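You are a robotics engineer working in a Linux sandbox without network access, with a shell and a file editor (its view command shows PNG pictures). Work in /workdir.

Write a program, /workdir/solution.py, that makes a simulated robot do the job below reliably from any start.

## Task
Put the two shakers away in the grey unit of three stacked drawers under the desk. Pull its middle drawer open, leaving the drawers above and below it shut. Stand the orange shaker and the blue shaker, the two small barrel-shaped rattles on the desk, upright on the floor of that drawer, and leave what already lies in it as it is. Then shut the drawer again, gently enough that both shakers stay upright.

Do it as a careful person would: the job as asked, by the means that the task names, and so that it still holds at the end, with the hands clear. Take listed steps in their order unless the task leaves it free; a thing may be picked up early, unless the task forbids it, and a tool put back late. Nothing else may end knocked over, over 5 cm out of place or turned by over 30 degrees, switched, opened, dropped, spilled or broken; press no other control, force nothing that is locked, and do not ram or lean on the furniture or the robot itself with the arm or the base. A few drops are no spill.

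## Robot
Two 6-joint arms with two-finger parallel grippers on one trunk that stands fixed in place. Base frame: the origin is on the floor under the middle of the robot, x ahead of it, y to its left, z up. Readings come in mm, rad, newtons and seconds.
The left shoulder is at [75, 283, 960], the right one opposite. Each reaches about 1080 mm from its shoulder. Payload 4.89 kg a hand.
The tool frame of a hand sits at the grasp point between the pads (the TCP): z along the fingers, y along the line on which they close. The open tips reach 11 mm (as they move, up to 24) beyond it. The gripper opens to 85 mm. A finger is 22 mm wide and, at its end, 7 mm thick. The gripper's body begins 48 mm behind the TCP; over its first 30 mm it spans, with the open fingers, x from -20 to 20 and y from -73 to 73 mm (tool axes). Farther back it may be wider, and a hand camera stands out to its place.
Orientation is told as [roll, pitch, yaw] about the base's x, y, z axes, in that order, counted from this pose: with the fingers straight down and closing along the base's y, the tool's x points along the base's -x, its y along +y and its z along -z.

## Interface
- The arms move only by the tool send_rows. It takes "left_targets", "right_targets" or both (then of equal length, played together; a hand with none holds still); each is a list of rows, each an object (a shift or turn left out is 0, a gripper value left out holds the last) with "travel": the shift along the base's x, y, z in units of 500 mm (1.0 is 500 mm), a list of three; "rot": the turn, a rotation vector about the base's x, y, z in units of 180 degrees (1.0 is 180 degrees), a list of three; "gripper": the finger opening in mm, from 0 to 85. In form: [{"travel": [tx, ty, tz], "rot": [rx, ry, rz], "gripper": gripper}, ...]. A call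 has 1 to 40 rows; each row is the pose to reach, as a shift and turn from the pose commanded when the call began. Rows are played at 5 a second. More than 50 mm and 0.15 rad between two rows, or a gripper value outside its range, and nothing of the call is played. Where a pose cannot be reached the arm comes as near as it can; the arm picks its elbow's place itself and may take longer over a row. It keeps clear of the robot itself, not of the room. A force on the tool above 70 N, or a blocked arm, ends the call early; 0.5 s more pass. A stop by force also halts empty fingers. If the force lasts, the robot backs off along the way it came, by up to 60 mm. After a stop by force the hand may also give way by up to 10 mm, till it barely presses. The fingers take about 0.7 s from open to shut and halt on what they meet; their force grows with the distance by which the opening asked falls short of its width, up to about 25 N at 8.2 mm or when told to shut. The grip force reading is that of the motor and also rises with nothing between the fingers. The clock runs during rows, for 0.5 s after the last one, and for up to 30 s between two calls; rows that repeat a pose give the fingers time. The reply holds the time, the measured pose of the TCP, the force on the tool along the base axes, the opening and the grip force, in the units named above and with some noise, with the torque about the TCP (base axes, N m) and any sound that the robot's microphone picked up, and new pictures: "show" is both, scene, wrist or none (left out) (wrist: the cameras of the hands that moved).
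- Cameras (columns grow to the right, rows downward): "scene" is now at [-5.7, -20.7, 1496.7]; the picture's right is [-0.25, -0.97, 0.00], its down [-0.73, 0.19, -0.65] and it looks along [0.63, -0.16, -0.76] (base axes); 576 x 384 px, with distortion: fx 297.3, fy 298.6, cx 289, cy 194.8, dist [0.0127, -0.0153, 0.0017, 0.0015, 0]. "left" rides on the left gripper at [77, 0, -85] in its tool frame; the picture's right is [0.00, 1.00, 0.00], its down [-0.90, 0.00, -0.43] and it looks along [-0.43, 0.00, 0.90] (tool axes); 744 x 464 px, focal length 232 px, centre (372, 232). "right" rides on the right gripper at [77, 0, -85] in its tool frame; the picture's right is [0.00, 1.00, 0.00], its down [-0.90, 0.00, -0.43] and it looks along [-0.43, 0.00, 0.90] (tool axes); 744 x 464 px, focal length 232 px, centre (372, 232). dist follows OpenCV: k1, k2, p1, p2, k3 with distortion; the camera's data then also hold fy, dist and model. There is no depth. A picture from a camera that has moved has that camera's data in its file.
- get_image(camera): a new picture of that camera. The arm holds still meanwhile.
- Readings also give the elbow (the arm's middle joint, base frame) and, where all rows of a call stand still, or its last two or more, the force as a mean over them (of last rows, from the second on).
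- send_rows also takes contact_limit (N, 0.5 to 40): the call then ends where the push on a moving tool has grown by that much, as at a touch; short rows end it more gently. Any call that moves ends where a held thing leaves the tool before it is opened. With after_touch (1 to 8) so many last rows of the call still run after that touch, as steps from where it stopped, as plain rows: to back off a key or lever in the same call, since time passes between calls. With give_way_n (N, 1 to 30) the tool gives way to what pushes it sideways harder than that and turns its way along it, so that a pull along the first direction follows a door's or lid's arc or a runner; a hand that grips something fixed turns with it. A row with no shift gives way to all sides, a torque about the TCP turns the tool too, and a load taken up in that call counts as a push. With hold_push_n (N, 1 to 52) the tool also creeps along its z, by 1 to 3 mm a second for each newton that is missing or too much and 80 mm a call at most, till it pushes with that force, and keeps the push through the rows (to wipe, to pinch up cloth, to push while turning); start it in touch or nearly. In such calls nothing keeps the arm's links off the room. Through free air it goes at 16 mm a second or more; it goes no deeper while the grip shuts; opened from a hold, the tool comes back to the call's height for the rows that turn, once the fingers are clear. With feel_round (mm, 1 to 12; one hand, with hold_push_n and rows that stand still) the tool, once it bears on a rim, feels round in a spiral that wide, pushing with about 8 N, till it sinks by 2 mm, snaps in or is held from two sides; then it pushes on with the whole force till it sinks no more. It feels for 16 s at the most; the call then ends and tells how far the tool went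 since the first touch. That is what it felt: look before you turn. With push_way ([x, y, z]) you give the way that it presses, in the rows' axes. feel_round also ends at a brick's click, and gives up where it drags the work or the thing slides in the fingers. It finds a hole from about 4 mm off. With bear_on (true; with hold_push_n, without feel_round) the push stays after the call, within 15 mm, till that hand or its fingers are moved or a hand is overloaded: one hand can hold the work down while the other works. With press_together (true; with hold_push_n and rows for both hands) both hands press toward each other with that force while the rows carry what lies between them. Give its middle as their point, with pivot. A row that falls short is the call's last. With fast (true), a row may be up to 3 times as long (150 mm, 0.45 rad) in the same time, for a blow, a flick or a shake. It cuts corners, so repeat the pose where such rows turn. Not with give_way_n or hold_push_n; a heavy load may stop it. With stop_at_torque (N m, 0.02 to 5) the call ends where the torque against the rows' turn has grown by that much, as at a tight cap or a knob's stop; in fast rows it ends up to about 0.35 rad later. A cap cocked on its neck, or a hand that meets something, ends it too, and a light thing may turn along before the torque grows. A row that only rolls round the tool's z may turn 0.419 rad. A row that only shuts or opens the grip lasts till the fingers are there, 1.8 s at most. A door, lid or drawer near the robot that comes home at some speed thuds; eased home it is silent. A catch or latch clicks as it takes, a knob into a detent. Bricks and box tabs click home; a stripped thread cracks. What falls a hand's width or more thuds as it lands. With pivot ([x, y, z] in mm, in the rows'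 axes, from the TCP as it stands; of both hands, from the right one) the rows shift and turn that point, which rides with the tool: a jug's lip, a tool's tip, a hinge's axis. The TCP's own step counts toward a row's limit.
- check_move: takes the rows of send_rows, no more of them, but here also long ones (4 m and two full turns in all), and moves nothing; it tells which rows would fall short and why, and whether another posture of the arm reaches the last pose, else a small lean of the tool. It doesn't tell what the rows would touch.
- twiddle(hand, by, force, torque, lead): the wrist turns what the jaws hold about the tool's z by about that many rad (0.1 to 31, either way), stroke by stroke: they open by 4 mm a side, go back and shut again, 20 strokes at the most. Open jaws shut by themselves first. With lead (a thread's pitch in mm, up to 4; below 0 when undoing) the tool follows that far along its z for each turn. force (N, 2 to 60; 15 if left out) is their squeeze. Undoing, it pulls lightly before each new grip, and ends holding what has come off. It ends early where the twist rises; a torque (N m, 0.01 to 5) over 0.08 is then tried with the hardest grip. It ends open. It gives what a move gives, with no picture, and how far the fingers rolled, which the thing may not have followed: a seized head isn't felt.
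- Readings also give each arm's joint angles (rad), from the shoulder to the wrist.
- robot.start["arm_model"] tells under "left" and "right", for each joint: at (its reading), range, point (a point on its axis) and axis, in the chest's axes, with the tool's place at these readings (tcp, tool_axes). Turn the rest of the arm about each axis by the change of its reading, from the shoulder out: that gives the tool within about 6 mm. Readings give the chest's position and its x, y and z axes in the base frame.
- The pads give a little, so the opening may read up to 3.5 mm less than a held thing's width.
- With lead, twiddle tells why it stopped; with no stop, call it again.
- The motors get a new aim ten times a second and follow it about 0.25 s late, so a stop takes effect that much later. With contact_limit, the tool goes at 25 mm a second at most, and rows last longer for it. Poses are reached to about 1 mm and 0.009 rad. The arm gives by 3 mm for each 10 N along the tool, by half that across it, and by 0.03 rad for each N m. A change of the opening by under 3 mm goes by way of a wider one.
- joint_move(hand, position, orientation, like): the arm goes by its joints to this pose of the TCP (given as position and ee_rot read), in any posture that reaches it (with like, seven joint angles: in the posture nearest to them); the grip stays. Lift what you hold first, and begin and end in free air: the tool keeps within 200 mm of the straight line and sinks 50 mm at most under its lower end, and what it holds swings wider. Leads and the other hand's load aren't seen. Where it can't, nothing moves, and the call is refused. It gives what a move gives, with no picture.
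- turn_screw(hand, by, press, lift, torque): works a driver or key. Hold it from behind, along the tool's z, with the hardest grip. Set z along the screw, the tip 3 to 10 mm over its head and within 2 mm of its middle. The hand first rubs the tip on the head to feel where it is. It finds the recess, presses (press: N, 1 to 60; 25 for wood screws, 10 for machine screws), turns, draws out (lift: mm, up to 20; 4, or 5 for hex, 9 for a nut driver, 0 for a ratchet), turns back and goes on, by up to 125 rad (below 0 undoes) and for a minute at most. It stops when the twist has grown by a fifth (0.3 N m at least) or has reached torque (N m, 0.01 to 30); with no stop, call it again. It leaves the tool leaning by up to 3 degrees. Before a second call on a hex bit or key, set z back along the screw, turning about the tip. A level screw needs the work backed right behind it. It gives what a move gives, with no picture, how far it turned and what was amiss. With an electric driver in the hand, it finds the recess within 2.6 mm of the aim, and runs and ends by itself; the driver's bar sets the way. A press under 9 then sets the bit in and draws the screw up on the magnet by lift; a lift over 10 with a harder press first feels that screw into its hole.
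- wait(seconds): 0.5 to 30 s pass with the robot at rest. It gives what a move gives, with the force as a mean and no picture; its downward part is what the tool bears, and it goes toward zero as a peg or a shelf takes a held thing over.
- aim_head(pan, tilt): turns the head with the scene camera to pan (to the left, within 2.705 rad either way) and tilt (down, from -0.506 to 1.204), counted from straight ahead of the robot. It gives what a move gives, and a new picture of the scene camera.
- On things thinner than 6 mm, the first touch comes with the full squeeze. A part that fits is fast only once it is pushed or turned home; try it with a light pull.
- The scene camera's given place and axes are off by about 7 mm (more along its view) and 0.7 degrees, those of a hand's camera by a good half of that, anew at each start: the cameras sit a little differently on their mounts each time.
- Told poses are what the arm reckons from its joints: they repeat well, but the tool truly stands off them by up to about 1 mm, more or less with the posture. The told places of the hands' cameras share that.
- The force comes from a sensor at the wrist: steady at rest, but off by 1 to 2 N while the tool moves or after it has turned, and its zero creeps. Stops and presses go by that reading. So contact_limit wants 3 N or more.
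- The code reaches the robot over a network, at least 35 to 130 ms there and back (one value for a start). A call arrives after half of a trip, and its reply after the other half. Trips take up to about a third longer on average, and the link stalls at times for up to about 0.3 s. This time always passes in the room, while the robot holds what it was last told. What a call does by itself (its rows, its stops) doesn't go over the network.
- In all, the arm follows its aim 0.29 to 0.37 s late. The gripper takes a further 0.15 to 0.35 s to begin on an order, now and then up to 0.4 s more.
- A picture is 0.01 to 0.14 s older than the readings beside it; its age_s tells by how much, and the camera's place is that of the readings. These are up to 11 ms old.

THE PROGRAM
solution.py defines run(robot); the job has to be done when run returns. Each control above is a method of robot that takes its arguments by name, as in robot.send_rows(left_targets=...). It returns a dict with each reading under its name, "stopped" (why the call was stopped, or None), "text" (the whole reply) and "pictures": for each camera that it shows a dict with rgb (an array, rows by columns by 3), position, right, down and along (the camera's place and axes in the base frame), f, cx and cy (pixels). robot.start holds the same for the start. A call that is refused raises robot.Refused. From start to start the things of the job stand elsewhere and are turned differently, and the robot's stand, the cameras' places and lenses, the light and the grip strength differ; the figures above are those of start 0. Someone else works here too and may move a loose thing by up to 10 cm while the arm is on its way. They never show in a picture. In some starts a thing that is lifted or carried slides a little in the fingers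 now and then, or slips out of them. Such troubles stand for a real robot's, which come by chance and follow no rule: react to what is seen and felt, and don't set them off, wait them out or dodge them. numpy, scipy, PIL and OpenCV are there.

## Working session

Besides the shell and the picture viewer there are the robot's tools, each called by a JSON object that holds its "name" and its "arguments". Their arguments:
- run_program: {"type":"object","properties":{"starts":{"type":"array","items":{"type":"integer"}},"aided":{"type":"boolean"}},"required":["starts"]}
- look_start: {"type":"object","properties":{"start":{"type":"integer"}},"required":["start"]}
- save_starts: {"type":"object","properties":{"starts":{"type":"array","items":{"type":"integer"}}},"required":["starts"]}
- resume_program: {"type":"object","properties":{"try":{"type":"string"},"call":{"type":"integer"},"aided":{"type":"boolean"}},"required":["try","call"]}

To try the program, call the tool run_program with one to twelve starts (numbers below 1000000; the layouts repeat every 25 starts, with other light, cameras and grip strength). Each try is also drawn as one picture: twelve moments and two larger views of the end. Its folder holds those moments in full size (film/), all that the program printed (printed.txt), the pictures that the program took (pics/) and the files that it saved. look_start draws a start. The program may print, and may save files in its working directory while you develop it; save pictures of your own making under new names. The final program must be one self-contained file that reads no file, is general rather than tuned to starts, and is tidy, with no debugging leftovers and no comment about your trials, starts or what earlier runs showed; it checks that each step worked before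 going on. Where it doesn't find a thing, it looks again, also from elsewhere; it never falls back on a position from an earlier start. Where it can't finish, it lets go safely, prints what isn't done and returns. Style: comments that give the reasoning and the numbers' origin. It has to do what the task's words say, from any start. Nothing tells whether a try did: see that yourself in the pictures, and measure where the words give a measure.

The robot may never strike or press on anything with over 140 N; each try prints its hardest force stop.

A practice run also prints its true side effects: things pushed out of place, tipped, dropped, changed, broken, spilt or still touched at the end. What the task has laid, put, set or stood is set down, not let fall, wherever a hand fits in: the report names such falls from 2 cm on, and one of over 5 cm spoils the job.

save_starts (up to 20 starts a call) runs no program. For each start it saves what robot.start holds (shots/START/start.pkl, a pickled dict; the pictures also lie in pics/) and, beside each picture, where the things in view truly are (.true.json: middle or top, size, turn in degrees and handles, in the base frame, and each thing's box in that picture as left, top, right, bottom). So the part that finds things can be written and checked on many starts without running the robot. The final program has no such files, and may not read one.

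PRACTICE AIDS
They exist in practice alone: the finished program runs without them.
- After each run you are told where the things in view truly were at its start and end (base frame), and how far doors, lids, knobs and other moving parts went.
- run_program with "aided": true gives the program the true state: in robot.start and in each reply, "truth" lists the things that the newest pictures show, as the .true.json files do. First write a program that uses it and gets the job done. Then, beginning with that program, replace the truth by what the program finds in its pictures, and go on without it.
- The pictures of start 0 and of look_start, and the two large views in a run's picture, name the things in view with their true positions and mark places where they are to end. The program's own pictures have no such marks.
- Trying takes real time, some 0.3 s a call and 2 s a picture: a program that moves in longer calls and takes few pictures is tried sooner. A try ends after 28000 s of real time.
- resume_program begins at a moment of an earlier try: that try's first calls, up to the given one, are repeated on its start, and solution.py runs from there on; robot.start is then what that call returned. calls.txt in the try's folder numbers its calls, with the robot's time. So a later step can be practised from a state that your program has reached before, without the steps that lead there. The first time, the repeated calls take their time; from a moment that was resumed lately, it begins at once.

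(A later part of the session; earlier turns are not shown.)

{"name": "run_program", "arguments": {"starts": [54,56,59,65,68,72], "aided": true}}

```text
start 54: the program ran to its end; ended at 0 s after 0 calls; force stops 0; side effects: none; picture: runs/028_start54/film.png
truly, at the start (base frame, mm): middle drawer unit drawer middle [888.0, 40.0, 349.0], slid to 0.0 (shut 0.0, open 405.0); shaker middle [800.0, 281.0, 795.0], turned 25.0 degrees; shaker middle [870.0, -196.0, 795.0], turned -12.0 degrees; guitar pick middle [969.0, -219.0, 751.0], turned -90.0 degrees; tin lid middle [1000.0, -140.0, 778.0], turned -90.0 degrees; pick tin middle [1000.0, -140.0, 765.0], turned -90.0 degrees; guitar pick middle [1013.0, -265.0, 751.0], turned -40.0 degrees; pen middle [959.0, 404.0, 754.0], turned -93.0 degrees; battery middle [1000.0, 0.0, 757.0], turned -104.0 degrees; marker middle [958.0, 198.0, 757.0], turned -86.0 degrees
truly, at the end (base frame, mm): middle drawer unit drawer middle [888.0, 40.0, 349.0], slid to 0.0 (shut 0.0, open 405.0); shaker middle [800.0, 281.0, 795.0], turned 25.0 degrees; shaker middle [870.0, -196.0, 795.0], turned -12.0 degrees; guitar pick middle [969.0, -219.0, 751.0], turned -90.0 degrees; tin lid middle [1000.0, -140.0, 778.0], turned -90.0 degrees; pick tin middle [1000.0, -140.0, 765.0], turned -90.0 degrees; guitar pick middle [1013.0, -265.0, 751.0], turned -40.0 degrees; pen middle [959.0, 404.0, 754.0], turned -93.0 degrees; battery middle [1000.0, 0.0, 757.0], turned -104.0 degrees; marker middle [958.0, 198.0, 757.0], turned -86.0 degrees
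truly, parts that move: middle drawer unit drawer slides from 0 (shut) to 405 (open) mm: 0 at the start, 0 to 0 on the way, 0 at the end
Not done: The truth value of an array with more than one element is ambiguous. Use a.any() or a.all(); the orange shaker does not stand in the drawer; the blue shaker does not stand in the drawer; The truth value of an array with more than one element is ambiguous. Use a.any() or a.all()

start 56: the program ran to its end; ended at 0 s after 0 calls; force stops 0; side effects: none; picture: runs/028_start56/film.png
truly, at the start (base frame, mm): middle drawer unit drawer middle [883.0, 232.0, 349.0], slid to 0.0 (shut 0.0, open 405.0); shaker middle [781.0, 265.0, 795.0], turned -170.0 degrees; shaker middle [948.0, 94.0, 795.0], turned 176.0 degrees; drive middle [798.0, 501.0, 808.0], turned -45.0 degrees; marker middle [820.0, 393.0, 757.0], turned -41.0 degrees; pen middle [675.0, 539.0, 754.0], turned -48.0 degrees; drive middle [827.0, 530.0, 808.0], turned -45.0 degrees; copy button middle [716.0, 592.0, 805.0], slid to -0.0 (shut 0.0, open 2.0); charger switch middle [899.0, 384.0, 780.0], turned to -12.0 degrees (shut -12.0, open 12.0); drive rack middle [827.0, 530.0, 765.0], turned -45.0 degrees; drive middle [857.0, 560.0, 808.0], turned -45.0 degrees; dock switch middle [661.0, 647.0, 806.0], turned to -12.0 degrees (shut -12.0, open 12.0); drive dock middle [709.0, 638.0, 777.0], turned -45.0 degrees; battery charger middle [942.0, 391.0, 765.0], turned -45.0 degrees; battery middle [974.0, 313.0, 757.0], turned -37.0 degrees; battery middle [990.0, 283.0, 757.0], turned -59.0 degrees
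truly, at the end (base frame, mm): middle drawer unit drawer middle [883.0, 232.0, 349.0], slid to 0.0 (shut 0.0, open 405.0); shaker middle [781.0, 265.0, 795.0], turned -170.0 degrees; shaker middle [948.0, 94.0, 795.0], turned 176.0 degrees; drive middle [798.0, 501.0, 808.0], turned -45.0 degrees; marker middle [820.0, 393.0, 757.0], turned -41.0 degrees; pen middle [675.0, 539.0, 754.0], turned -48.0 degrees; drive middle [827.0, 530.0, 808.0], turned -45.0 degrees; copy button middle [716.0, 592.0, 805.0], slid to -0.0 (shut 0.0, open 2.0); charger switch middle [899.0, 384.0, 780.0], turned to -12.0 degrees (shut -12.0, open 12.0); drive rack middle [827.0, 530.0, 765.0], turned -45.0 degrees; drive middle [857.0, 560.0, 808.0], turned -45.0 degrees; dock switch middle [661.0, 647.0, 806.0], turned to -12.0 degrees (shut -12.0, open 12.0); drive dock middle [709.0, 638.0, 777.0], turned -45.0 degrees; battery charger middle [942.0, 391.0, 765.0], turned -45.0 degrees; battery middle [974.0, 313.0, 757.0], turned -37.0 degrees; battery middle [990.0, 283.0, 757.0], turned -59.0 degrees
truly, parts that move: middle drawer unit drawer slides from 0 (shut) to 405 (open) mm: 0 at the start, 0 to 0 on the way, 0 at the end; copy button slides from 0 (shut) to 2 (open) mm: -0 at the start, -0 to -0 on the way, -0 at the end; charger switch turns from -12 (shut) to 12 (open) degrees: -12 at the start, -12 to -12 on the way, -12 at the end; dock switch turns from -12 (shut) to 12 (open) degrees: -12 at the start, -12 to -12 on the way, -12 at the end
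Not done: The truth value of an array with more than one element is ambiguous. Use a.any() or a.all(); the orange shaker does not stand in the drawer; the blue shaker does not stand in the drawer; The truth value of an array with more than one element is ambiguous. Use a.any() or a.all()

start 59: the program ran to its end; ended at 0 s after 0 calls; force stops 0; side effects: none; picture: runs/028_start59/film.png
truly, at the start (base frame, mm): middle drawer unit drawer middle [918.0, 268.0, 349.0], slid to 0.0 (shut 0.0, open 405.0); shaker middle [619.0, 405.0, 795.0], turned -135.0 degrees; shaker middle [1021.0, 72.0, 795.0], turned 83.0 degrees; pen middle [710.0, 575.0, 754.0], turned -48.0 degrees; marker middle [855.0, 429.0, 757.0], turned -41.0 degrees; drive middle [833.0, 536.0, 808.0], turned -45.0 degrees; copy button middle [752.0, 627.0, 805.0], slid to -0.0 (shut 0.0, open 2.0)
truly, at the end (base frame, mm): middle drawer unit drawer middle [918.0, 268.0, 349.0], slid to 0.0 (shut 0.0, open 405.0); shaker middle [619.0, 405.0, 795.0], turned -135.0 degrees; shaker middle [1021.0, 72.0, 795.0], turned 83.0 degrees; pen middle [710.0, 575.0, 754.0], turned -48.0 degrees; marker middle [855.0, 429.0, 757.0], turned -41.0 degrees; drive middle [833.0, 536.0, 808.0], turned -45.0 degrees; copy button middle [752.0, 627.0, 805.0], slid to -0.0 (shut 0.0, open 2.0)
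truly, parts that move: middle drawer unit drawer slides from 0 (shut) to 405 (open) mm: 0 at the start, 0 to 0 on the way, 0 at the end; copy button slides from 0 (shut) to 2 (open) mm: -0 at the start, -0 to -0 on the way, -0 at the end
Not done: The truth value of an array with more than one element is ambiguous. Use a.any() or a.all(); the orange shaker does not stand in the drawer; the blue shaker does not stand in the drawer; The truth value of an array with more than one element is ambiguous. Use a.any() or a.all()

start 65: the program ran to its end; ended at 0 s after 0 calls; force stops 0; side effects: none; picture: runs/028_start65/film.png
truly, at the start (base frame, mm): middle drawer unit drawer middle [883.0, 232.0, 349.0], slid to 0.0 (shut 0.0, open 405.0); shaker middle [782.0, 48.0, 795.0], turned -169.0 degrees; shaker middle [868.0, 130.0, 795.0], turned 168.0 degrees; marker middle [820.0, 393.0, 757.0], turned -41.0 degrees; drive middle [798.0, 501.0, 808.0], turned -45.0 degrees; charger switch middle [899.0, 384.0, 780.0], turned to -12.0 degrees (shut -12.0, open 12.0); drive middle [827.0, 530.0, 808.0], turned -45.0 degrees; pen middle [675.0, 539.0, 754.0], turned -48.0 degrees; battery charger middle [942.0, 391.0, 765.0], turned -45.0 degrees; copy button middle [716.0, 592.0, 805.0], slid to -0.0 (shut 0.0, open 2.0); drive rack middle [827.0, 530.0, 765.0], turned -45.0 degrees; battery middle [974.0, 313.0, 757.0], turned -37.0 degrees; drive middle [857.0, 560.0, 808.0], turned -45.0 degrees; battery middle [990.0, 283.0, 757.0], turned -59.0 degrees; dock switch middle [661.0, 647.0, 806.0], turned to -12.0 degrees (shut -12.0, open 12.0); drive dock middle [709.0, 638.0, 777.0], turned -45.0 degrees
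truly, at the end (base frame, mm): middle drawer unit drawer middle [883.0, 232.0, 349.0], slid to 0.0 (shut 0.0, open 405.0); shaker middle [782.0, 48.0, 795.0], turned -169.0 degrees; shaker middle [868.0, 130.0, 795.0], turned 168.0 degrees; marker middle [820.0, 393.0, 757.0], turned -41.0 degrees; drive middle [798.0, 501.0, 808.0], turned -45.0 degrees; charger switch middle [899.0, 384.0, 780.0], turned to -12.0 degrees (shut -12.0, open 12.0); drive middle [827.0, 530.0, 808.0], turned -45.0 degrees; pen middle [675.0, 539.0, 754.0], turned -48.0 degrees; battery charger middle [942.0, 391.0, 765.0], turned -45.0 degrees; copy button middle [716.0, 592.0, 805.0], slid to -0.0 (shut 0.0, open 2.0); drive rack middle [827.0, 530.0, 765.0], turned -45.0 degrees; battery middle [974.0, 313.0, 757.0], turned -37.0 degrees; drive middle [857.0, 560.0, 808.0], turned -45.0 degrees; battery middle [990.0, 283.0, 757.0], turned -59.0 degrees; dock switch middle [661.0, 647.0, 806.0], turned to -12.0 degrees (shut -12.0, open 12.0); drive dock middle [709.0, 638.0, 777.0], turned -45.0 degrees
truly, parts that move: middle drawer unit drawer slides from 0 (shut) to 405 (open) mm: 0 at the start, 0 to 0 on the way, 0 at the end; charger switch turns from -12 (shut) to 12 (open) degrees: -12 at the start, -12 to -12 on the way, -12 at the end; copy button slides from 0 (shut) to 2 (open) mm: -0 at the start, -0 to -0 on the way, -0 at the end; dock switch turns from -12 (shut) to 12 (open) degrees: -12 at the start, -12 to -12 on the way, -12 at the end
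Not done: The truth value of an array with more than one element is ambiguous. Use a.any() or a.all(); the orange shaker does not stand in the drawer; the blue shaker does not stand in the drawer; The truth value of an array with more than one element is ambiguous. Use a.any() or a.all()

start 68: the program ran to its end; ended at 0 s after 0 calls; force stops 0; side effects: none; picture: runs/028_start68/film.png
truly, at the start (base frame, mm): middle drawer unit drawer middle [883.0, 303.0, 349.0], slid to 0.0 (shut 0.0, open 405.0); shaker middle [904.0, 242.0, 795.0], turned 86.0 degrees; shaker middle [915.0, 52.0, 795.0], turned -139.0 degrees; pen middle [675.0, 610.0, 754.0], turned -48.0 degrees; marker middle [820.0, 464.0, 757.0], turned -41.0 degrees; drive middle [798.0, 571.0, 808.0], turned -45.0 degrees; copy button middle [716.0, 663.0, 805.0], slid to -0.0 (shut 0.0, open 2.0); dock switch middle [661.0, 717.0, 806.0], turned to -12.0 degrees (shut -12.0, open 12.0)
truly, at the end (base frame, mm): middle drawer unit drawer middle [883.0, 303.0, 349.0], slid to 0.0 (shut 0.0, open 405.0); shaker middle [904.0, 242.0, 795.0], turned 86.0 degrees; shaker middle [915.0, 52.0, 795.0], turned -139.0 degrees; pen middle [675.0, 610.0, 754.0], turned -48.0 degrees; marker middle [820.0, 464.0, 757.0], turned -41.0 degrees; drive middle [798.0, 571.0, 808.0], turned -45.0 degrees; copy button middle [716.0, 663.0, 805.0], slid to -0.0 (shut 0.0, open 2.0); dock switch middle [661.0, 717.0, 806.0], turned to -12.0 degrees (shut -12.0, open 12.0)
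truly, parts that move: middle drawer unit drawer slides from 0 (shut) to 405 (open) mm: 0 at the start, 0 to 0 on the way, 0 at the end; copy button slides from 0 (shut) to 2 (open) mm: -0 at the start, -0 to -0 on the way, -0 at the end; dock switch turns from -12 (shut) to 12 (open) degrees: -12 at the start, -12 to -12 on the way, -12 at the end
Not done: The truth value of an array with more than one element is ambiguous. Use a.any() or a.all(); the orange shaker does not stand in the drawer; the blue shaker does not stand in the drawer; The truth value of an array with more than one element is ambiguous. Use a.any() or a.all()

start 72: the program ran to its end; ended at 0 s after 0 calls; force stops 0; side effects: none; picture: runs/028_start72/film.png
truly, at the start (base frame, mm): middle drawer unit drawer middle [847.0, 268.0, 349.0], slid to 0.0 (shut 0.0, open 405.0); shaker middle [792.0, 229.0, 795.0], turned -152.0 degrees; shaker middle [958.0, -40.0, 795.0], turned -24.0 degrees; marker middle [784.0, 429.0, 757.0], turned -41.0 degrees; drive middle [762.0, 536.0, 808.0], turned -45.0 degrees; charger switch middle [864.0, 420.0, 780.0], turned to -12.0 degrees (shut -12.0, open 12.0); pen middle [640.0, 575.0, 754.0], turned -48.0 degrees; drive middle [792.0, 566.0, 808.0], turned -45.0 degrees; copy button middle [681.0, 627.0, 805.0], slid to -0.0 (shut 0.0, open 2.0); second spring contact middle [915.0, 406.0, 776.0], slid to -0.0 (shut 0.0, open 4.0); battery charger middle [907.0, 426.0, 765.0], turned -45.0 degrees; drive rack middle [792.0, 566.0, 765.0], turned -45.0 degrees; battery middle [938.0, 348.0, 757.0], turned -37.0 degrees; drive middle [822.0, 595.0, 808.0], turned -45.0 degrees; battery middle [955.0, 318.0, 757.0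], turned -59.0 degrees; dock switch middle [625.0, 682.0, 806.0], turned to -12.0 degrees (shut -12.0, open 12.0)
truly, at the end (base frame, mm): middle drawer unit drawer middle [847.0, 268.0, 349.0], slid to 0.0 (shut 0.0, open 405.0); shaker middle [792.0, 229.0, 795.0], turned -152.0 degrees; shaker middle [958.0, -40.0, 795.0], turned -24.0 degrees; marker middle [784.0, 429.0, 757.0], turned -41.0 degrees; drive middle [762.0, 536.0, 808.0], turned -45.0 degrees; charger switch middle [864.0, 420.0, 780.0], turned to -12.0 degrees (shut -12.0, open 12.0); pen middle [640.0, 575.0, 754.0], turned -48.0 degrees; drive middle [792.0, 566.0, 808.0], turned -45.0 degrees; copy button middle [681.0, 627.0, 805.0], slid to -0.0 (shut 0.0, open 2.0); second spring contact middle [915.0, 406.0, 776.0], slid to -0.0 (shut 0.0, open 4.0); battery charger middle [907.0, 426.0, 765.0], turned -45.0 degrees; drive rack middle [792.0, 566.0, 765.0], turned -45.0 degrees; battery middle [938.0, 348.0, 757.0], turned -37.0 degrees; drive middle [822.0, 595.0, 808.0], turned -45.0 degrees; battery middle [955.0, 318.0, 757.0], turned -59.0 degrees; dock switch middle [625.0, 682.0, 806.0], turned to -12.0 degrees (shut -12.0, open 12.0)
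truly, parts that move: middle drawer unit drawer slides from 0 (shut) to 405 (open) mm: 0 at the start, 0 to 0 on the way, 0 at the end; charger switch turns from -12 (shut) to 12 (open) degrees: -12 at the start, -12 to -12 on the way, -12 at the end; copy button slides from 0 (shut) to 2 (open) mm: -0 at the start, -0 to -0 on the way, -0 at the end; second spring contact slides from 0 (shut) to 4 (open) mm: -0 at the start, -0 to -0 on the way, -0 at the end; dock switch turns from -12 (shut) to 12 (open) degrees: -12 at the start, -12 to -12 on the way, -12 at the end
Not done: The truth value of an array with more than one element is ambiguous. Use a.any() or a.all(); the orange shaker does not stand in the drawer; the blue shaker does not stand in the drawer; The truth value of an array with more than one element is ambiguous. Use a.any() or a.all()
```

```bash
cd /workdir/dev; ls; cat build.sh; cat x_drop.py; echo ------; cat x_move.py; echo -----; cat dbg.py; wc -l src/*.py
```

```text
aided_job.py
brief.sh
build.sh
data.py
dbg.py
e1.py
edit.py
kin.py
lib.py
lib0.py
mkresume.py
offline.py
runlog.py
s1.py
sheet.py
src
src_v1
src_v2
src_v3
t_bar.py
t_bar2.py
t_cal.py
t_col.py
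t_cont.py
t_draw.py
t_floor.py
t_held.py
t_hit.py
t_hit2.py
t_hit3.py
t_lab.py
t_moved.py
t_over.py
t_plan.py
t_press.py
t_rest.py
t_right.py
t_route.py
t_sep.py
t_shk.py
t_sum.py
t_touch.py
t_why.py
tr.sh
util.py
x_drop.py
x_move.py
x_photo.py
x_resume.py
x_swivel.py
cd /workdir/dev; cat src/*.py "$@" > ../solution.py; python3 -m py_compile ../solution.py && wc -l ../solution.py


# ======== practice only: stage a fallen shaker by opening the hand above the drawer
_follow = Driver.follow
_state = {'n': 0}
def _staged(self, hand, path, step=40.0, opening=None, **options):
    if step == 45:
        _state['n'] += 1
        rng = np.random.default_rng(int(abs(self.now['t']) * 1000))
        if _state.setdefault('which', 1 + int(rng.random() < 0.5)) == _state['n']:
            k = np.argmax(path[0][:, 2] < rng.uniform(520, 700))
            _follow(self, hand, (path[0][:k], path[1][:k]), step)
            p, f = self.pose(hand)
            tip = rng.normal(0, 1, 3) * [1, 1, 0]
            self.move_to(hand, p, turned(unit(tip), 0.3) @ f)
            self.set_opening(hand, 60)
            self.set_opening(hand, 0)
            note('STAGED', self.room.to_unit(p))
            return 'staged'
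    return _follow(self, hand, path, step, opening, **options)
Driver.follow = _staged
------


# ======== practice only: act as if each shaker had been moved after it was seen
_survey = Job.survey_desk
_done = set()
def _stale(self, name):
    _survey(self, name)
    if name not in _done and name in self.room.shakers:
        _done.add(name)
        rng = np.random.default_rng(int(self.driver.now['t'] * 1000))
        for _ in range(50):
            c = self.room.shakers[name].centre + turned(UP, rng.uniform(0, 7))[:, 0] * rng.uniform(60, 100)
            u, v, _ = self.room.to_unit(c)
            if 10 < u < 260 and abs(v) < 330 and all(np.linalg.norm(c - s.centre) > 58 for s in self.room.shakers.values()):
                note('STAGED move', c - self.room.shakers[name].centre)
                self.room.shakers[name] = Shaker(c)
                break
Job.survey_desk = _stale
-----


# ======== development logging (not part of the final program)
import pickle as _pickle, time as _time, traceback as _tb
class _Spy:
    def __init__(s, robot):
        s._r = robot; s.start = robot.start; s.Refused = robot.Refused; s.log = []; s.n = 0
        s.log.append(('start', {}, s._slim(robot.start)))
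    def unit(s, c):
        if 'fixed' in s.__dict__: return s.fixed.to_unit(np.array(c, float)).round().tolist()
        d = [t for t in s.start['truth'] if 'middle drawer' in t['name'] and 'handles' in t]
        if not d: return c
        return Room(*d[0]['handles'][0][:2], np.arctan2(-d[0]['axis'][1], -d[0]['axis'][0])).to_unit(np.array(c, float)).round().tolist()
    def _slim(s, rep):
        return {k: v for k, v in rep.items() if k != 'pictures'}
    def __getattr__(s, name):
        def f(**kw):
            rep = getattr(s._r, name)(**kw); s.n += 1
            s.log.append((name, kw, s._slim(rep)))
            h = 'left' if 'left_targets' in kw else 'right' if 'right_targets' in kw else None
            with open('trace.txt', 'a') as o:
                if h:
                    print(s.n, name, h, len(kw[h + '_targets']), {k: v for k, v in kw.items() if 'targets' not in k}, 't', rep['t'], rep[h + '_position'], 'F', rep[h + '_contact_force'], 'w', rep[h + '_width'], 'g', rep[h + '_grasp_force'], 'STOP ' + str(rep['stopped']) if rep['stopped'] else '', {k: v for k, v in rep.items() if 'sound' in k}, file=o)
                else: print(s.n, name, kw, file=o)
                tr = [(s.unit(t['centre']), t.get('tilt')) for t in rep.get('truth', []) or [] if t['name'] == 'shaker']
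                if tr and rep.get('pictures'): print('      truth', tr, file=o)
            return rep
        return f
def note(*a):
    with open('trace.txt', 'a') as o: print('   #', *a, file=o)
_run = run
def run(robot):
    np.set_printoptions(precision=2, suppress=True, linewidth=200)
    spy = _Spy(robot); t0 = _time.process_time()
    try: _run(spy)
    except Exception: print(_tb.format_exc())
    finally:
        _pickle.dump(spy.log, open('log.pkl', 'wb')); note('cpu', _time.process_time() - t0)
   12 src/0_head.py
  131 src/a_arm.py
  166 src/b_room.py
  180 src/c_move.py
  131 src/d_view.py
  175 src/e_shaker.py
  384 src/f_plan.py
  449 src/g_job.py
 1628 total
```

```bash
cd /workdir/dev; cat src/0_head.py src/a_arm.py src/b_room.py
```

```text
"""Put the two shakers away in the middle drawer of the unit under the desk."""

from collections import Counter
from itertools import chain, islice

import cv2
import numpy as np
from scipy.ndimage import map_coordinates
from scipy.sparse.csgraph import dijkstra
from scipy.spatial.distance import cdist
from scipy.spatial.transform import Rotation, Slerp

UP = np.array([0.0, 0.0, 1.0])
HANDS = {"left": 1.0, "right": -1.0}


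class Failed(Exception):
    """A step did not work; the message says what is wrong."""


def unit(v):
    v = np.asarray(v, float)
    return v / np.linalg.norm(v, axis=-1, keepdims=True)


def dot(a, b):
    return (a * b).sum(-1)


def lattice(*ranges):
    """All combinations of the values, as rows."""
    return np.stack(np.meshgrid(*ranges, indexing="ij"), -1).reshape(-1, len(ranges))


def turned(axis, angle):
    """Rotation matrices about one axis, for one angle or for many."""
    return Rotation.from_rotvec(np.multiply.outer(angle, axis)).as_matrix()


def tool_axes(z, y):
    """The tool frame (as columns) with the fingers along z that close along y."""
    z = unit(z)
    y = unit(y - z * dot(y, z)[..., None])
    return np.stack([np.cross(y, z), y, z], -1)


# ---------------------------------------------------------------- the arms
# The lengths (mm) and ranges (rad) are those of robot.start["arm_model"], with the joints
# turned back to zero. The right arm is the left one's mirror image. The robot keeps itself
# clear of its own body only, so the program needs this model to keep it clear of the room.

MOUNT = np.array([60.0, 420.0, 960.0])
UPPER_ARM, FOREARM, WRIST_SIDE, WRIST_LINK, HAND_LENGTH = 425.0, 392.0, 134.0, 100.0, 242.0
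# The wrist's bend is kept between 0 and pi, as the arms start: both ends are singular.
JOINT_LOW = np.array([-2.967, -1.658, 0.035, -1.152, 0.15, -3.054])
JOINT_HIGH = np.array([2.967, 1.955, 2.862, 4.765, np.pi - 0.15, 3.054])
# What counts as a comfortable distance from each joint's limit. The elbow wants most,
# because near the straight arm a few mm use up much of its angle.
JOINT_SLACK = np.array([0.2, 0.1, 0.35, 0.15, 0.3, 0.12])
FINGERS_DOWN = np.diag([-1.0, 1.0, -1.0])


def arm_plane(pan):
    """The outward direction in the arm's plane, and the plane's normal."""
    c, s = np.cos(pan), np.sin(pan)
    return np.stack([c, -s, 0 * c], -1), np.stack([s, c, 0 * c], -1)


def joints_for(hand, position, axes):
    """Inverse kinematics, elbow up. Out of reach gives a straight elbow, below its range."""
    mirror = np.array([1.0, HANDS[hand], 1.0])
    tcp, z, x = np.broadcast_arrays(position * mirror - MOUNT, axes[..., 2] * mirror,
                                    axes[..., 0] * mirror)
    wrist = tcp - HAND_LENGTH * z
    radius = np.maximum(np.hypot(wrist[..., 0], wrist[..., 1]), WRIST_SIDE)
    pan = -np.arctan2(wrist[..., 1], wrist[..., 0]) - np.arcsin(WRIST_SIDE / radius)
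    out, normal = arm_plane(pan)
    bend = np.arccos(np.clip(-dot(z, normal), -1, 1))
    link = unit(np.cross(z, normal) + 1e-9 * out)
    roll = np.arctan2(dot(np.cross(z, link), x), -dot(link, x))
    reach = wrist - WRIST_LINK * link
    r, h = dot(reach, out), reach[..., 2]
    cosine = (r * r + h * h - UPPER_ARM ** 2 - FOREARM ** 2) / (2 * UPPER_ARM * FOREARM)
    elbow = np.arccos(np.clip(cosine, -1, 1))
    lift = np.arctan2(r, h) - np.arctan2(FOREARM * np.sin(elbow), UPPER_ARM + FOREARM * np.cos(elbow))
    pitch = lift + elbow - np.arctan2(-link[..., 2], dot(link, out))
    wrap = (JOINT_LOW[3] + JOINT_HIGH[3]) / 2 - np.pi
    return np.stack([pan, lift, elbow, (pitch - wrap) % (2 * np.pi) + wrap, bend, roll], -1)


def skeleton(hand, q):
    """Forward kinematics: the joints' places, the arm plane's normal and the tool's pose."""
    out, normal = arm_plane(q[..., 0])
    lift, elbow, pitch, bend, roll = (q[..., i, None] for i in range(1, 6))
    shoulder = MOUNT + 0 * out
    middle = shoulder + UPPER_ARM * (np.sin(lift) * out + np.cos(lift) * UP)
    end = middle + FOREARM * (np.sin(lift + elbow) * out + np.cos(lift + elbow) * UP)
    link = np.cos(lift + elbow - pitch) * out - np.sin(lift + elbow - pitch) * UP
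    wrist = end - WRIST_SIDE * normal + WRIST_LINK * link
    z = -normal * np.cos(bend) - np.cross(link, normal) * np.sin(bend)
    x = -link * np.cos(roll) + np.cross(z, link) * np.sin(roll)
    mirror = np.array([1.0, HANDS[hand], 1.0])
    shoulder, middle, end, wrist, normal, z, x = (
        v * mirror for v in (shoulder, middle, end, wrist, normal, z, x))
    axes = np.stack([x, np.cross(z, x), z], -1)
    return shoulder, middle, end, wrist, normal, wrist + HAND_LENGTH * z, axes


def tool_pose(hand, q):
    return skeleton(hand, q)[-2:]


def joint_ease(q):
    """1 or more where every joint is comfortably inside its range, below 0 outside it."""
    return (np.minimum(q - JOINT_LOW, JOINT_HIGH - q) / JOINT_SLACK).min(-1)


def arm_balls(hand, q, opening):
    """The arm wrapped in balls: (centres, radii) of the arm, the hand and the fingertips."""
    shoulder, middle, end, wrist, normal, tcp, axes = skeleton(hand, q)
    inner = end - WRIST_SIDE * normal
    # Tubes as (from, to, radius, balls); the upper arm runs 138 mm beside the arm's plane.
    tubes = [(shoulder - 138 * normal, middle - 138 * normal, 54, 7),
             (middle - 20 * normal, middle - 147 * normal, 58, 3),
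             (middle - 7 * normal, end - 7 * normal, 41, 10),
             (end, end, 64, 1),
             (end + 13 * normal, inner, 43, 4),
             (inner, wrist + 0.1 * (wrist - inner), 43, 3),
             (wrist - 20 * axes[..., 2], wrist + 80 * axes[..., 2], 43, 3)]
    centres = np.stack([a + (b - a) * t for a, b, _, n in tubes for t in np.linspace(0, 1, n)], -2)
    radii = np.array([r for _, _, r, n in tubes for _ in range(n)], float)
    # x, y, z in the tool frame and radius, from pictures of the hand: the gripper's body, the
    # camera and its stalk, the box on the other side, and the fingers' linkage.
    half = opening / 2
    body = np.array([(0, 0, -125, 42), (0, 0, -95, 42), (87, 0, -99, 32), (50, 0, -120, 25),
                     (-36, 0, -96, 25), (-36, 0, -111, 25)]
                    + [(0, y, -66, 24) for y in (-50, -25, 0, 25, 50)]
                    + [(0, s * (half + 20), -37, 17) for s in (-1, 1)], float)
    # The space between the fingers counts as theirs, since they may open or shut on the way.
    tips = np.array([(0, s * (half + 3), z, 12) for s in (-1, -0.5, 0, 0.5, 1) for z in (-12, 9)], float)
    to_base = np.swapaxes(axes, -1, -2)
    return [(centres, radii)] + [(tcp[..., None, :] + b[:, :3] @ to_base, b[:, 3]) for b in (body, tips)]


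# ---------------------------------------------------------------- the furniture
# Sizes (mm) of the drawer unit, the desk and the shakers, triangulated from hand-camera
# pictures. They are told in the unit's frame: its origin is on the floor under the middle of
# the shut handles, u runs into the unit, v to the left, z up. Where that frame lies is found
# anew each time.

BAR_HEIGHTS = (162.0, 368.0, 518.0)
BAR_LENGTH, BAR_RADIUS = 170.0, 6.0
FRONT = 38.0                    # the drawer fronts, behind the bars
UNIT_HALF_WIDTH, UNIT_TOP = 210.0, 605.0
DRAWER_FLOOR = 312.0
DRAWER_INSIDE = (70.0, 482.0, 164.0)    # u from, u to (when shut) and half the width
DESK_TOP, DESK_EDGE, DESK_END = 750.0, -32.0, -380.0
SHAKER_HEIGHT, SHAKER_RADIUS = 90.0, 21.0
CELL = 2.0                      # of the map of the drawer's floor
GOOD_GAP = 25.0                 # clearance that covers the cameras' and this model's errors


def box_gap(points, low, high):
    """Signed distance from points to a box."""
    d = np.maximum(np.asarray(low) - points, points - np.asarray(high))
    return np.linalg.norm(np.maximum(d, 0), axis=-1) + np.minimum(d.max(-1), 0)


def ball_gap(a, b):
    """The least gap between two sets of (centres, radii)."""
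    d = np.linalg.norm(a[0][..., :, None, :] - b[0][..., None, :, :], axis=-1)
    return (d - a[1][:, None] - b[1]).min((-1, -2))


class Shaker:
    """Where a shaker is: its middle, and its axis from foot to cap."""

    def __init__(self, centre, axis=UP):
        self.centre, self.axis = np.array(centre, float), unit(axis)

    @property
    def stands(self):
        """On either end."""
        return abs(self.axis[2]) > 0.9

    @property
    def upright(self):
        return self.axis[2] > 0.9

    @property
    def level(self):
        """The height of what it rests on: the desk's top or the drawer's floor."""
        return DESK_TOP if self.centre[2] > UNIT_TOP else DRAWER_FLOOR

    def balls(self):
        reach = SHAKER_HEIGHT / 2 - SHAKER_RADIUS
        return self.centre + np.outer([-reach, 0, reach], self.axis), np.full(3, SHAKER_RADIUS + 2)


class Room:
    """The unit's frame, the drawer's travel, and the clearance of an arm from everything."""

    def __init__(self, x, y, yaw):
        self.place(x, y, yaw)
        self.pulled = 0.0
        self.shakers = {}
        front, back, half = DRAWER_INSIDE
        self.free = np.zeros((int((back - front) / CELL), int(2 * half / CELL)), bool)

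    def place(self, x, y, yaw):
        self.origin, self.yaw, self.axes = np.array([x, y, 0.0]), yaw, turned(UP, yaw)
        self.inward, self.leftward = self.axes[:, 0], self.axes[:, 1]

    def to_base(self, point):
        return self.origin + np.asarray(point, float) @ self.axes.T

    def to_unit(self, point):
        return (point - self.origin) @ self.axes

    def floor_corner(self):
        """Where the map of the drawer's floor begins, as (u, v)."""
        return np.array([DRAWER_INSIDE[0] - self.pulled, -DRAWER_INSIDE[2]])

    def clearance(self, points, level, skip):
        """How far, seen from above, points are from whatever is on the desk or in the drawer."""
        local = self.to_unit(points)[..., :2]
        if level == DESK_TOP:
            # The strip in which the shakers are kept is free; its edge counts as a thing.
            room = -box_gap(local, (DESK_EDGE + 30, DESK_END + 30), (265, 380))
        else:
            distances = CELL * cv2.distanceTransform(np.pad(self.free, 1).astype(np.uint8), cv2.DIST_L2, 5)
            room = map_coordinates(distances, np.moveaxis((local - self.floor_corner()) / CELL + 1, -1, 0), order=1)
        for name, shaker in self.shakers.items():
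            if name != skip and shaker.level == level:
                # With 20 mm more for the fingers, which must not brush it.
                apart = np.linalg.norm((points[..., None, :] - shaker.balls()[0])[..., :2], axis=-1)
                room = np.minimum(room, apart.min(-1) - SHAKER_RADIUS - 20)
        return room

    def solid_boxes(self):
        half, out = DRAWER_INSIDE[2], self.pulled
        back = DRAWER_INSIDE[1] - out
        return [((DESK_EDGE, DESK_END, DESK_TOP - 40), (900, 3000, DESK_TOP)),
                ((FRONT, -UNIT_HALF_WIDTH, 457), (600, UNIT_HALF_WIDTH, UNIT_TOP)),     # the top drawer
                ((FRONT, -UNIT_HALF_WIDTH, 0), (600, UNIT_HALF_WIDTH, DRAWER_FLOOR)),   # the bottom one
                ((FRONT, -UNIT_HALF_WIDTH, 0), (600, -half, UNIT_TOP)),                 # the unit's sides
                ((FRONT, half, 0), (600, UNIT_HALF_WIDTH, UNIT_TOP)),
                ((min(back, FRONT + 80), -half, 0), (600, half, UNIT_TOP)),
                ((-6, -BAR_LENGTH / 2, BAR_HEIGHTS[2] - 6), (FRONT, BAR_LENGTH / 2, BAR_HEIGHTS[2] + 6)),
                ((-3000, -3000, 0), (3000, -980, 3000)),                        # the side wall
                # The middle drawer: its front, the three walls that come out, and its floor.
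                ((FRONT - out, -UNIT_HALF_WIDTH, 280), (57 - out, UNIT_HALF_WIDTH, 457)),
                ((57 - out, -half - 12, 280), (DRAWER_INSIDE[0] - out, half + 12, 430)),
                ((57 - out, -half - 12, 280), (FRONT + 20, -half, 430)),
                ((57 - out, half, 280), (FRONT + 20, half + 12, 430)),
                ((57 - out, -half, 280), (FRONT + 20, half, DRAWER_FLOOR))]

    def cluttered_boxes(self):
        """Space left to other things. Only the fingertips, guided by sight, go in there."""
        half, out = DRAWER_INSIDE[2], self.pulled
        return [((310, DESK_END, DESK_TOP), (900, 3000, DESK_TOP + 115)),       # low equipment
                ((440, DESK_END, DESK_TOP), (900, 3000, 1400)),                 # bottles, screens
                ((280, 600, DESK_TOP), (900, 3000, 1200)),                      # a microphone
                ((57 - out, -half, 280), (600, half, DRAWER_FLOOR + 22)),       # the drawer's contents
                ((-6 - out, -BAR_LENGTH / 2, BAR_HEIGHTS[1] - 6), (FRONT - out, BAR_LENGTH / 2, BAR_HEIGHTS[1] + 6))]

    def tip_gap(self, points):
        """How far points on the fingertips are from the furniture."""
        return np.min([box_gap(self.to_unit(points), *box) for box in self.solid_boxes()], 0)

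    def held_gap(self, centres, skip):
        """The least clearance of a carried shaker, given the centres of its balls."""
        local = self.to_unit(centres)
        gaps = [box_gap(local, *box).min() for box in self.solid_boxes() + self.cluttered_boxes()]
        gaps += [cdist(centres.reshape(-1, 3), shaker.balls()[0]).min() - SHAKER_RADIUS
                 for name, shaker in self.shakers.items() if name != skip]
        return min(gaps) - SHAKER_RADIUS

    def gap(self, hand, q, opening, other, skip=None):
        """The least clearance of the arm at the joint angles q (one set or many).

        other holds the other arm's balls; skip names what the hand is to touch, if anything."""
        arm, body, tips = arm_balls(hand, q, opening)
        centres = np.concatenate([arm[0], body[0], tips[0]], -2)
        radii = np.concatenate([arm[1], body[1], tips[1]])
        local = self.to_unit(centres)
        gaps = np.min([box_gap(local, *box) for box in self.solid_boxes()], 0) - radii
        # Fingertips at work are placed by sight to a few mm, so they need less room than the rest.
        blunt = len(radii) - (len(tips[1]) if skip else 0)
        gaps[..., blunt:] += 15
        clutter = np.min([box_gap(local[..., :blunt, :], *box) for box in self.cluttered_boxes()], 0)
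        found = [gaps.min(-1), (clutter - radii[:blunt]).min(-1), ball_gap((centres, radii), other) - 15]
        # The robot's own beam, column and head, which the first balls of the upper arm adjoin.
        free = centres[..., 2:, :]
        trunk = np.minimum(box_gap(free, (-120, -555, 750), (175, 555, 800)),
                           np.hypot(free[..., 0], free[..., 1]) - np.where(free[..., 2] < 800, 90, 70))
        found.append((trunk - radii[2:]).min(-1))
        # The hand against its own upper arm, elbow and forearm (the first 18 balls).
        found.append(ball_gap((centres[..., len(arm[1]):, :], radii[len(arm[1]):]),
                              (arm[0][..., :18, :], arm[1][:18])))
        if not skip:
            # An arm that is only passing keeps above the shakers, wherever they may be by now.
            above = box_gap(local, (DESK_EDGE, DESK_END, DESK_TOP), (900, 3000, DESK_TOP + SHAKER_HEIGHT))
            found.append((above - radii).min(-1) + 10)
        for name, shaker in self.shakers.items():
            if name != skip:
                found.append(ball_gap((centres, radii), shaker.balls()) + 10)
        return np.min(found, 0)
```

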